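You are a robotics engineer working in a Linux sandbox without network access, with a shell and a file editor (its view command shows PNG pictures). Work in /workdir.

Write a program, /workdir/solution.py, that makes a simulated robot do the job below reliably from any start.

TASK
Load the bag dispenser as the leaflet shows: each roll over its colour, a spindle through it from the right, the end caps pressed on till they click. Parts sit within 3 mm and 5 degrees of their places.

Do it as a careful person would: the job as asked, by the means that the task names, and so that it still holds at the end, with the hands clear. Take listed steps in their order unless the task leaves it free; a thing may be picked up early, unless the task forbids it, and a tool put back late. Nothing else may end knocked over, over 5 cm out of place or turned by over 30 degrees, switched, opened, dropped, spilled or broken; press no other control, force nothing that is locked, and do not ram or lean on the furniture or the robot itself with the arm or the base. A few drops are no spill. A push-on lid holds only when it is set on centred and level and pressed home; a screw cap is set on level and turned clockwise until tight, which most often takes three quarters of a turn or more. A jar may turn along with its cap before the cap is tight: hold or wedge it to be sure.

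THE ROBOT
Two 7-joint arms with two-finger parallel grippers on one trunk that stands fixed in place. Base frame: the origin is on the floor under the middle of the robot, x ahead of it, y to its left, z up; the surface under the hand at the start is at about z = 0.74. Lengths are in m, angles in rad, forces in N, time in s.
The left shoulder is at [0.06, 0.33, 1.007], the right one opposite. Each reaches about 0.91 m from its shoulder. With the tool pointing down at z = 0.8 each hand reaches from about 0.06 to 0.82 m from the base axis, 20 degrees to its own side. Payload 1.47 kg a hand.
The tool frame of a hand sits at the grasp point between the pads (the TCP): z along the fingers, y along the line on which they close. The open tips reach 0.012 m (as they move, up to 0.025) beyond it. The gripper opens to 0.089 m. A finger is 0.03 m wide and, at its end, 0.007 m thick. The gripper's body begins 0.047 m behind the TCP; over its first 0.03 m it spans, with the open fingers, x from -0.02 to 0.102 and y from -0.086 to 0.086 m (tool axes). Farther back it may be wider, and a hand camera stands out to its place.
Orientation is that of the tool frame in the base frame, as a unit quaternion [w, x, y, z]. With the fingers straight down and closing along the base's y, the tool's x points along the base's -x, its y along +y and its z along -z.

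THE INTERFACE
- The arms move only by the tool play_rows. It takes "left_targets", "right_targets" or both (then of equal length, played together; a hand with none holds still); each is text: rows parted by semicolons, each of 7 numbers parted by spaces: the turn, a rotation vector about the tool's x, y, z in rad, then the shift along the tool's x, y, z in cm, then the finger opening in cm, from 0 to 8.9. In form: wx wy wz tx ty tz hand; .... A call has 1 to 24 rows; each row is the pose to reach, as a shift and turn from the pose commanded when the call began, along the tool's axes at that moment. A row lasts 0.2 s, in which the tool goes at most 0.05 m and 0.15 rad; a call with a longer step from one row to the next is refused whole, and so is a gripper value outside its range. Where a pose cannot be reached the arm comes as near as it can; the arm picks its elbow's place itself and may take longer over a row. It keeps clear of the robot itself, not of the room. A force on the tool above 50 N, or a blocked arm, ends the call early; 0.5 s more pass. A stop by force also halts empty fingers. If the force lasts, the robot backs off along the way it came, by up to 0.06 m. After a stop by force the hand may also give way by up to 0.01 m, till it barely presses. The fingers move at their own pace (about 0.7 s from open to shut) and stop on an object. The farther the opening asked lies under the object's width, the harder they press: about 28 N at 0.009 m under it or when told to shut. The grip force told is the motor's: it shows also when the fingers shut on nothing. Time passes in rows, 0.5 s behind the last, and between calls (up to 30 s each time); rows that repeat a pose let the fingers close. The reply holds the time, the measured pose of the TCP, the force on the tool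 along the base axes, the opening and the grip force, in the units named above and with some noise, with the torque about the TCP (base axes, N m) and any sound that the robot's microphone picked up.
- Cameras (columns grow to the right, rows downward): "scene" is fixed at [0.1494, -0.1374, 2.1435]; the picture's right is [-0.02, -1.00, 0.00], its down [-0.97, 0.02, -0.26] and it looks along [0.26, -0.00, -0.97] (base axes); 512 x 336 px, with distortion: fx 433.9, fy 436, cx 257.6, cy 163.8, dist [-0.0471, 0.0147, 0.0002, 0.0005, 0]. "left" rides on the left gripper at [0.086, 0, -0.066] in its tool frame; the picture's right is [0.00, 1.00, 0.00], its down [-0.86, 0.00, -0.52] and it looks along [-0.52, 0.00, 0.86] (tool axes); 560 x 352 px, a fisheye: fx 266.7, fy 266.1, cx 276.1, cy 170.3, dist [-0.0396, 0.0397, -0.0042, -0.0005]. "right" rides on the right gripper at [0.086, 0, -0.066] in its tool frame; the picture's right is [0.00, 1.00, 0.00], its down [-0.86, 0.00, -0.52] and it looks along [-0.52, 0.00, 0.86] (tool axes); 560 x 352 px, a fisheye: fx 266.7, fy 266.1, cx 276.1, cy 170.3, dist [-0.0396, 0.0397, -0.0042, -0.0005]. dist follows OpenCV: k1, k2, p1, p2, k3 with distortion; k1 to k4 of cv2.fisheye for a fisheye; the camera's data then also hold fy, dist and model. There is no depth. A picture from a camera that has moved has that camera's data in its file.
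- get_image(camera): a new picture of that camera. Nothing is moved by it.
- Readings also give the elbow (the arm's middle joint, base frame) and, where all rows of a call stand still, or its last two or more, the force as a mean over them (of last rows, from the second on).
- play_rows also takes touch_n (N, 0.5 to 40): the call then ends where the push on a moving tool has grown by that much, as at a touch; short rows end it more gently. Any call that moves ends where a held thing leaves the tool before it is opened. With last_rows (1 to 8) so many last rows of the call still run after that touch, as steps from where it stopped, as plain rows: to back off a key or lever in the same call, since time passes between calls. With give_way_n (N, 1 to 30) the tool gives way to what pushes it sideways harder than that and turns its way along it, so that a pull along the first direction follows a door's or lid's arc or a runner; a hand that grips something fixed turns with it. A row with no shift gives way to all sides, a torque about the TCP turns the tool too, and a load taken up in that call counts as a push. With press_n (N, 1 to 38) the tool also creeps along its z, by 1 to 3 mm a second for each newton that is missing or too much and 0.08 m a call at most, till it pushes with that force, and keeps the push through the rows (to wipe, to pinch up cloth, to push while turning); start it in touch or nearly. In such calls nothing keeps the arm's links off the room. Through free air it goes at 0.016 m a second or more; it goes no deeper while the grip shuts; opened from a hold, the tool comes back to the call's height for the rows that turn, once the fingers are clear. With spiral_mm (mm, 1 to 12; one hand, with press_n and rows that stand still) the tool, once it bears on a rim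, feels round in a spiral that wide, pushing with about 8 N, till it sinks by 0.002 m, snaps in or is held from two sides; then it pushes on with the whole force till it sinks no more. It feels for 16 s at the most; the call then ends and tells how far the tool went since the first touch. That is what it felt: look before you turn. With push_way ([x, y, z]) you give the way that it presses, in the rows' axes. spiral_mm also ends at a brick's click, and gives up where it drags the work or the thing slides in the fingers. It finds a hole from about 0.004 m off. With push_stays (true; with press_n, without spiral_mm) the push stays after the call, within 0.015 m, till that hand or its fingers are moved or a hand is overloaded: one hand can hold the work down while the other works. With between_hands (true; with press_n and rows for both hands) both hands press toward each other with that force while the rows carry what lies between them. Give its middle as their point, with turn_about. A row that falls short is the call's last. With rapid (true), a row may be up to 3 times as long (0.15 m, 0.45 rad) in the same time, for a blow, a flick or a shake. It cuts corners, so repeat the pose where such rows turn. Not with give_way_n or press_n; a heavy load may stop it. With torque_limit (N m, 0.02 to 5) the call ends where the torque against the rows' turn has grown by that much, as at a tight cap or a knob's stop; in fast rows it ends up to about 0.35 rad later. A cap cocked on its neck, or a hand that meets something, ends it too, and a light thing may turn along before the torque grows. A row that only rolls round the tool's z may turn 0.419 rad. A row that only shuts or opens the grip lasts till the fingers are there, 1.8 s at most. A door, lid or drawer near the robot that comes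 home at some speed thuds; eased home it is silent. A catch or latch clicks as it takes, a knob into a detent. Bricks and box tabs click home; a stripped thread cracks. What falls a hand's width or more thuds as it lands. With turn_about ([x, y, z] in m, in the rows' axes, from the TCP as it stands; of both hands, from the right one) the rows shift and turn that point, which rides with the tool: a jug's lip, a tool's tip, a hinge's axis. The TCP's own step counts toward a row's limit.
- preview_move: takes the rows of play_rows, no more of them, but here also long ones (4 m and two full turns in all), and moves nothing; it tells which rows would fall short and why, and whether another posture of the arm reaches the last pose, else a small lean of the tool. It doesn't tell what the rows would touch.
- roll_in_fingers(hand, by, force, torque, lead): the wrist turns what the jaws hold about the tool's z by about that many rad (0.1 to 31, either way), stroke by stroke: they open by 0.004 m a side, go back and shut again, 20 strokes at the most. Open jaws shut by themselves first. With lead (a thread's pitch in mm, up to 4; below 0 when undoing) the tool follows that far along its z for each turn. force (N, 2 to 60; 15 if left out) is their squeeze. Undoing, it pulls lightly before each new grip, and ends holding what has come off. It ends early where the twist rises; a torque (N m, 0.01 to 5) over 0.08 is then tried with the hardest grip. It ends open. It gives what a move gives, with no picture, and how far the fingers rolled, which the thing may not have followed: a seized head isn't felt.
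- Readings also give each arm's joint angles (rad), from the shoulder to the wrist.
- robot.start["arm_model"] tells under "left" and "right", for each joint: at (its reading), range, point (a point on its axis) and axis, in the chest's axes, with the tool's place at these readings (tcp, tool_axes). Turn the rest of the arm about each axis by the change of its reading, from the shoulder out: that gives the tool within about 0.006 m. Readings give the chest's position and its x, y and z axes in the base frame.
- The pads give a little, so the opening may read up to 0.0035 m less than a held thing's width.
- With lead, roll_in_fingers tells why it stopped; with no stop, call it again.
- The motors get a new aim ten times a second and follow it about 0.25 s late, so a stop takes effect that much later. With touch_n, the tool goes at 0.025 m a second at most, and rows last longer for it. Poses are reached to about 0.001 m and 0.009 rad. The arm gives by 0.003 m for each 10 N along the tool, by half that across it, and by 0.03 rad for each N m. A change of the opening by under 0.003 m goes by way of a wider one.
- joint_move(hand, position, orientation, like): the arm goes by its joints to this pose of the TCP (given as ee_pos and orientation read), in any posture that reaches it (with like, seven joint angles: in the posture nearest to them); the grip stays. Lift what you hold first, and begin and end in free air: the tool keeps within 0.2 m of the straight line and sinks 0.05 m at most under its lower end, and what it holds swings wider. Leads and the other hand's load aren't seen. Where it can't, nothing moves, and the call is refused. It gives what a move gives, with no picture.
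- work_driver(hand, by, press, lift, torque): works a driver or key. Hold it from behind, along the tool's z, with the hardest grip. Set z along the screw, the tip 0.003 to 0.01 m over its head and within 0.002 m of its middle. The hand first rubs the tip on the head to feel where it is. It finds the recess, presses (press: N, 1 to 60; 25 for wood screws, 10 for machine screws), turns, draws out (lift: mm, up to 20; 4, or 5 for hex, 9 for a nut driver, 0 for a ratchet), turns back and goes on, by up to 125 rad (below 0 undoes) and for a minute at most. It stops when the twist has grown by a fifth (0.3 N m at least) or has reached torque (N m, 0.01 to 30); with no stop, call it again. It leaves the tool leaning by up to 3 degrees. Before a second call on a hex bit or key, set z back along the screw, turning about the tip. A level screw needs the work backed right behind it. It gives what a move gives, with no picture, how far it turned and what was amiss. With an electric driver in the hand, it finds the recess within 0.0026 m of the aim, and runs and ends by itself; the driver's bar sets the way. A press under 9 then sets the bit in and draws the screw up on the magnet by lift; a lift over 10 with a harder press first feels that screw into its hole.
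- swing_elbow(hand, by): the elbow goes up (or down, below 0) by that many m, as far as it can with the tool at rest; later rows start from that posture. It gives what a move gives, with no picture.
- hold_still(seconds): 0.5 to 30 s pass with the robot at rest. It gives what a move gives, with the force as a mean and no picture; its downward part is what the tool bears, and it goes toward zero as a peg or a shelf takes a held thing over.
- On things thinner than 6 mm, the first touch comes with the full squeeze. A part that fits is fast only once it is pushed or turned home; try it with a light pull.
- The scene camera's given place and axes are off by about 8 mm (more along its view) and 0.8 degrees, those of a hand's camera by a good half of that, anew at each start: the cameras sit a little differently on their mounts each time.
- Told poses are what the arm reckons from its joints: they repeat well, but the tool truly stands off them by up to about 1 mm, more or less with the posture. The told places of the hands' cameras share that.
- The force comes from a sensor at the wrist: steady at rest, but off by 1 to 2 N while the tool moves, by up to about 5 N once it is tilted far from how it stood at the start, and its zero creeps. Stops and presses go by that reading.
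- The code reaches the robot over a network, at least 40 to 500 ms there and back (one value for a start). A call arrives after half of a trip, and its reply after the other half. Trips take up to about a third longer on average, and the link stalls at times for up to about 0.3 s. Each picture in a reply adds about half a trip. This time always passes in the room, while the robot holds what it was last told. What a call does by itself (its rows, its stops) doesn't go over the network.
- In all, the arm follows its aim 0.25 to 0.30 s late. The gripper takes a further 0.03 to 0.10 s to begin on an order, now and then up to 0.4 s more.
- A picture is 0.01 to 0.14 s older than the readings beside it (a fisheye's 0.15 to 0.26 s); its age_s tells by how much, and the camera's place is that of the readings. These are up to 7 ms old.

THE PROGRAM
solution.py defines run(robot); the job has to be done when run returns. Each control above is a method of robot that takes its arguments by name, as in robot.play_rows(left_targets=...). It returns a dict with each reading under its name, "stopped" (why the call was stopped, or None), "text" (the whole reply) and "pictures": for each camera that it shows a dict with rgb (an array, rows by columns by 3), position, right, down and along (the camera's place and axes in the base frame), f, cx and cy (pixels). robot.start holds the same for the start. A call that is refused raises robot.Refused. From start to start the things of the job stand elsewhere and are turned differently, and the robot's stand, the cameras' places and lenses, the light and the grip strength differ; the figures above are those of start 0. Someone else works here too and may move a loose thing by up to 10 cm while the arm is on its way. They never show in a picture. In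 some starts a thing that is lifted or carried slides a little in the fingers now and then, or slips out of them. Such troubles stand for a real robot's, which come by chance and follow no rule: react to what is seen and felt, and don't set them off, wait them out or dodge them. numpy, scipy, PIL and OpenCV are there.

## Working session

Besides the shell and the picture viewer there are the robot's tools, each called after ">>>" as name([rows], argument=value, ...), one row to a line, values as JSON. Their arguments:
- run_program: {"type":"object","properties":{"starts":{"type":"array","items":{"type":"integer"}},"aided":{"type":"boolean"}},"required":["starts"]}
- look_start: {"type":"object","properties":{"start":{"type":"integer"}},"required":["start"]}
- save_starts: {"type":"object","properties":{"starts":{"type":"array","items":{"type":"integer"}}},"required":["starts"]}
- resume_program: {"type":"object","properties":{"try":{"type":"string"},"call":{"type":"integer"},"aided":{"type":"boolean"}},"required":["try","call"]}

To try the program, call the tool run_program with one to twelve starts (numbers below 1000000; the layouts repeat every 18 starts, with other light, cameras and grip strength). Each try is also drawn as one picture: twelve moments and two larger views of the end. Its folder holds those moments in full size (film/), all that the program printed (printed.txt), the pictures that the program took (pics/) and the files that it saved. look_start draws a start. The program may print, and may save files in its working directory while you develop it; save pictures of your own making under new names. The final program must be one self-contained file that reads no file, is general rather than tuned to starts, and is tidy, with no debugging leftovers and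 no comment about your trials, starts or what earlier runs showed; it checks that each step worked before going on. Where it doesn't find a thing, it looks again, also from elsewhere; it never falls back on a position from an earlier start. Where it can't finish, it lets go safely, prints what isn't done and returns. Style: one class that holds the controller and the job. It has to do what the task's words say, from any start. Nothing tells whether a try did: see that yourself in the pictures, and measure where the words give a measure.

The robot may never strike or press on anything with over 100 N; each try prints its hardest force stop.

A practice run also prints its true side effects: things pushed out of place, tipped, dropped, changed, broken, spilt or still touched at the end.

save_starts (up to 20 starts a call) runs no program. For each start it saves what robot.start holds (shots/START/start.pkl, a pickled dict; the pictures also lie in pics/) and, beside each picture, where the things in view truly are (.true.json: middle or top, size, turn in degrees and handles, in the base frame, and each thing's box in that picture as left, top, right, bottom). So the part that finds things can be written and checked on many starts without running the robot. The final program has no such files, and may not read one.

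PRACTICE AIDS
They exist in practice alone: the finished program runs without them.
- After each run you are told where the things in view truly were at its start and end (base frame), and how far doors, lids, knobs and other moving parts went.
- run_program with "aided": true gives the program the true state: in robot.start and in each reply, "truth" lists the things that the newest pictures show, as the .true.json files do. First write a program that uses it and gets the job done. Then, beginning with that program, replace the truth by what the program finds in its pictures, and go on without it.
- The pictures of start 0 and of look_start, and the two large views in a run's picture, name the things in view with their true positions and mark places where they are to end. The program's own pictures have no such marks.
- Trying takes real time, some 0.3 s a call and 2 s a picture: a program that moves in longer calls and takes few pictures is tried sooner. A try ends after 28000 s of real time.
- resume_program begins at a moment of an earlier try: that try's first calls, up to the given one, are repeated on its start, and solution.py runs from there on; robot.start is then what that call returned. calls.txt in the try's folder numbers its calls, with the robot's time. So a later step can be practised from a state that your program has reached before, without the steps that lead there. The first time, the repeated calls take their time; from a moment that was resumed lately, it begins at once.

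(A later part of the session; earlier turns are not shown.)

View /workdir/v/ends.png

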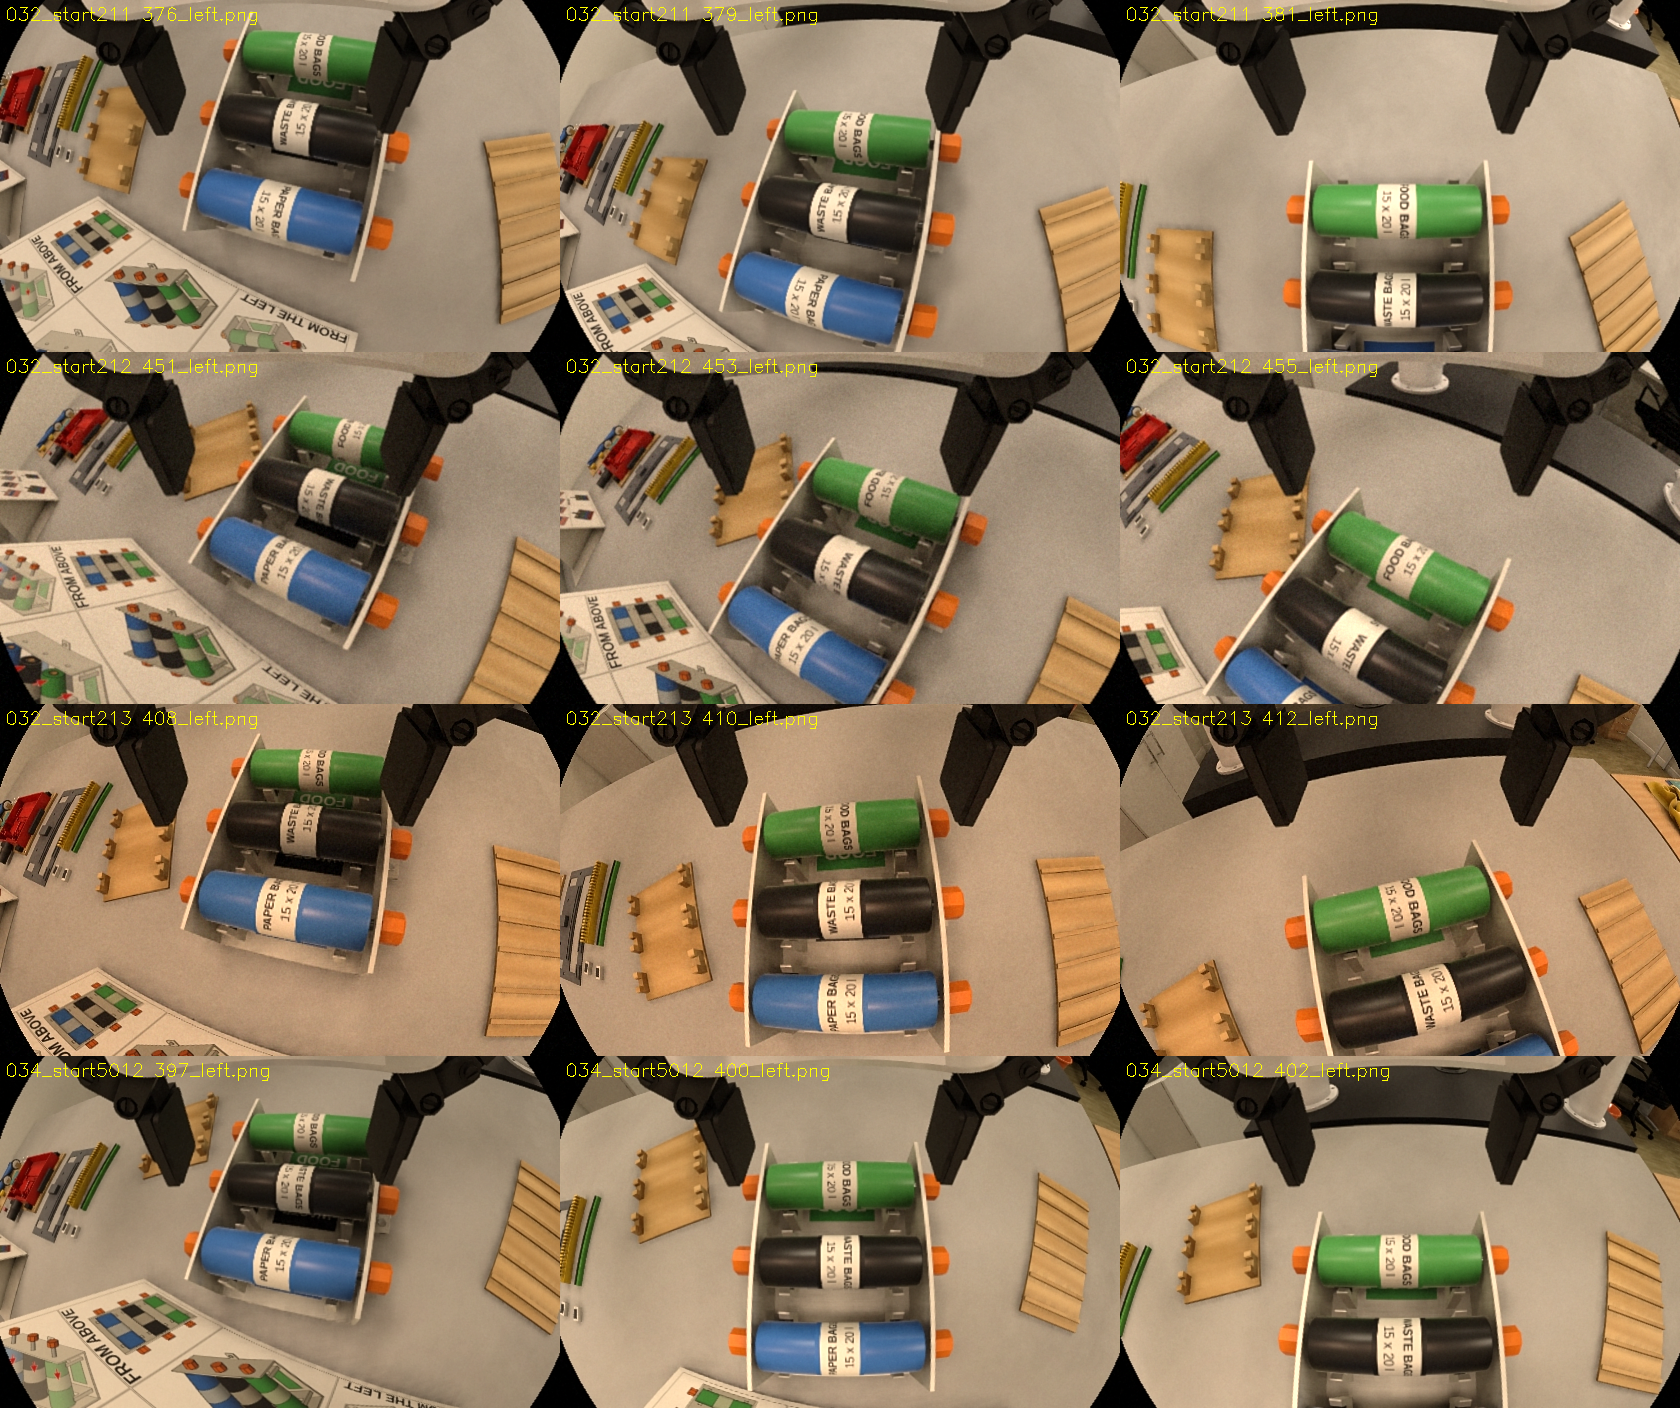

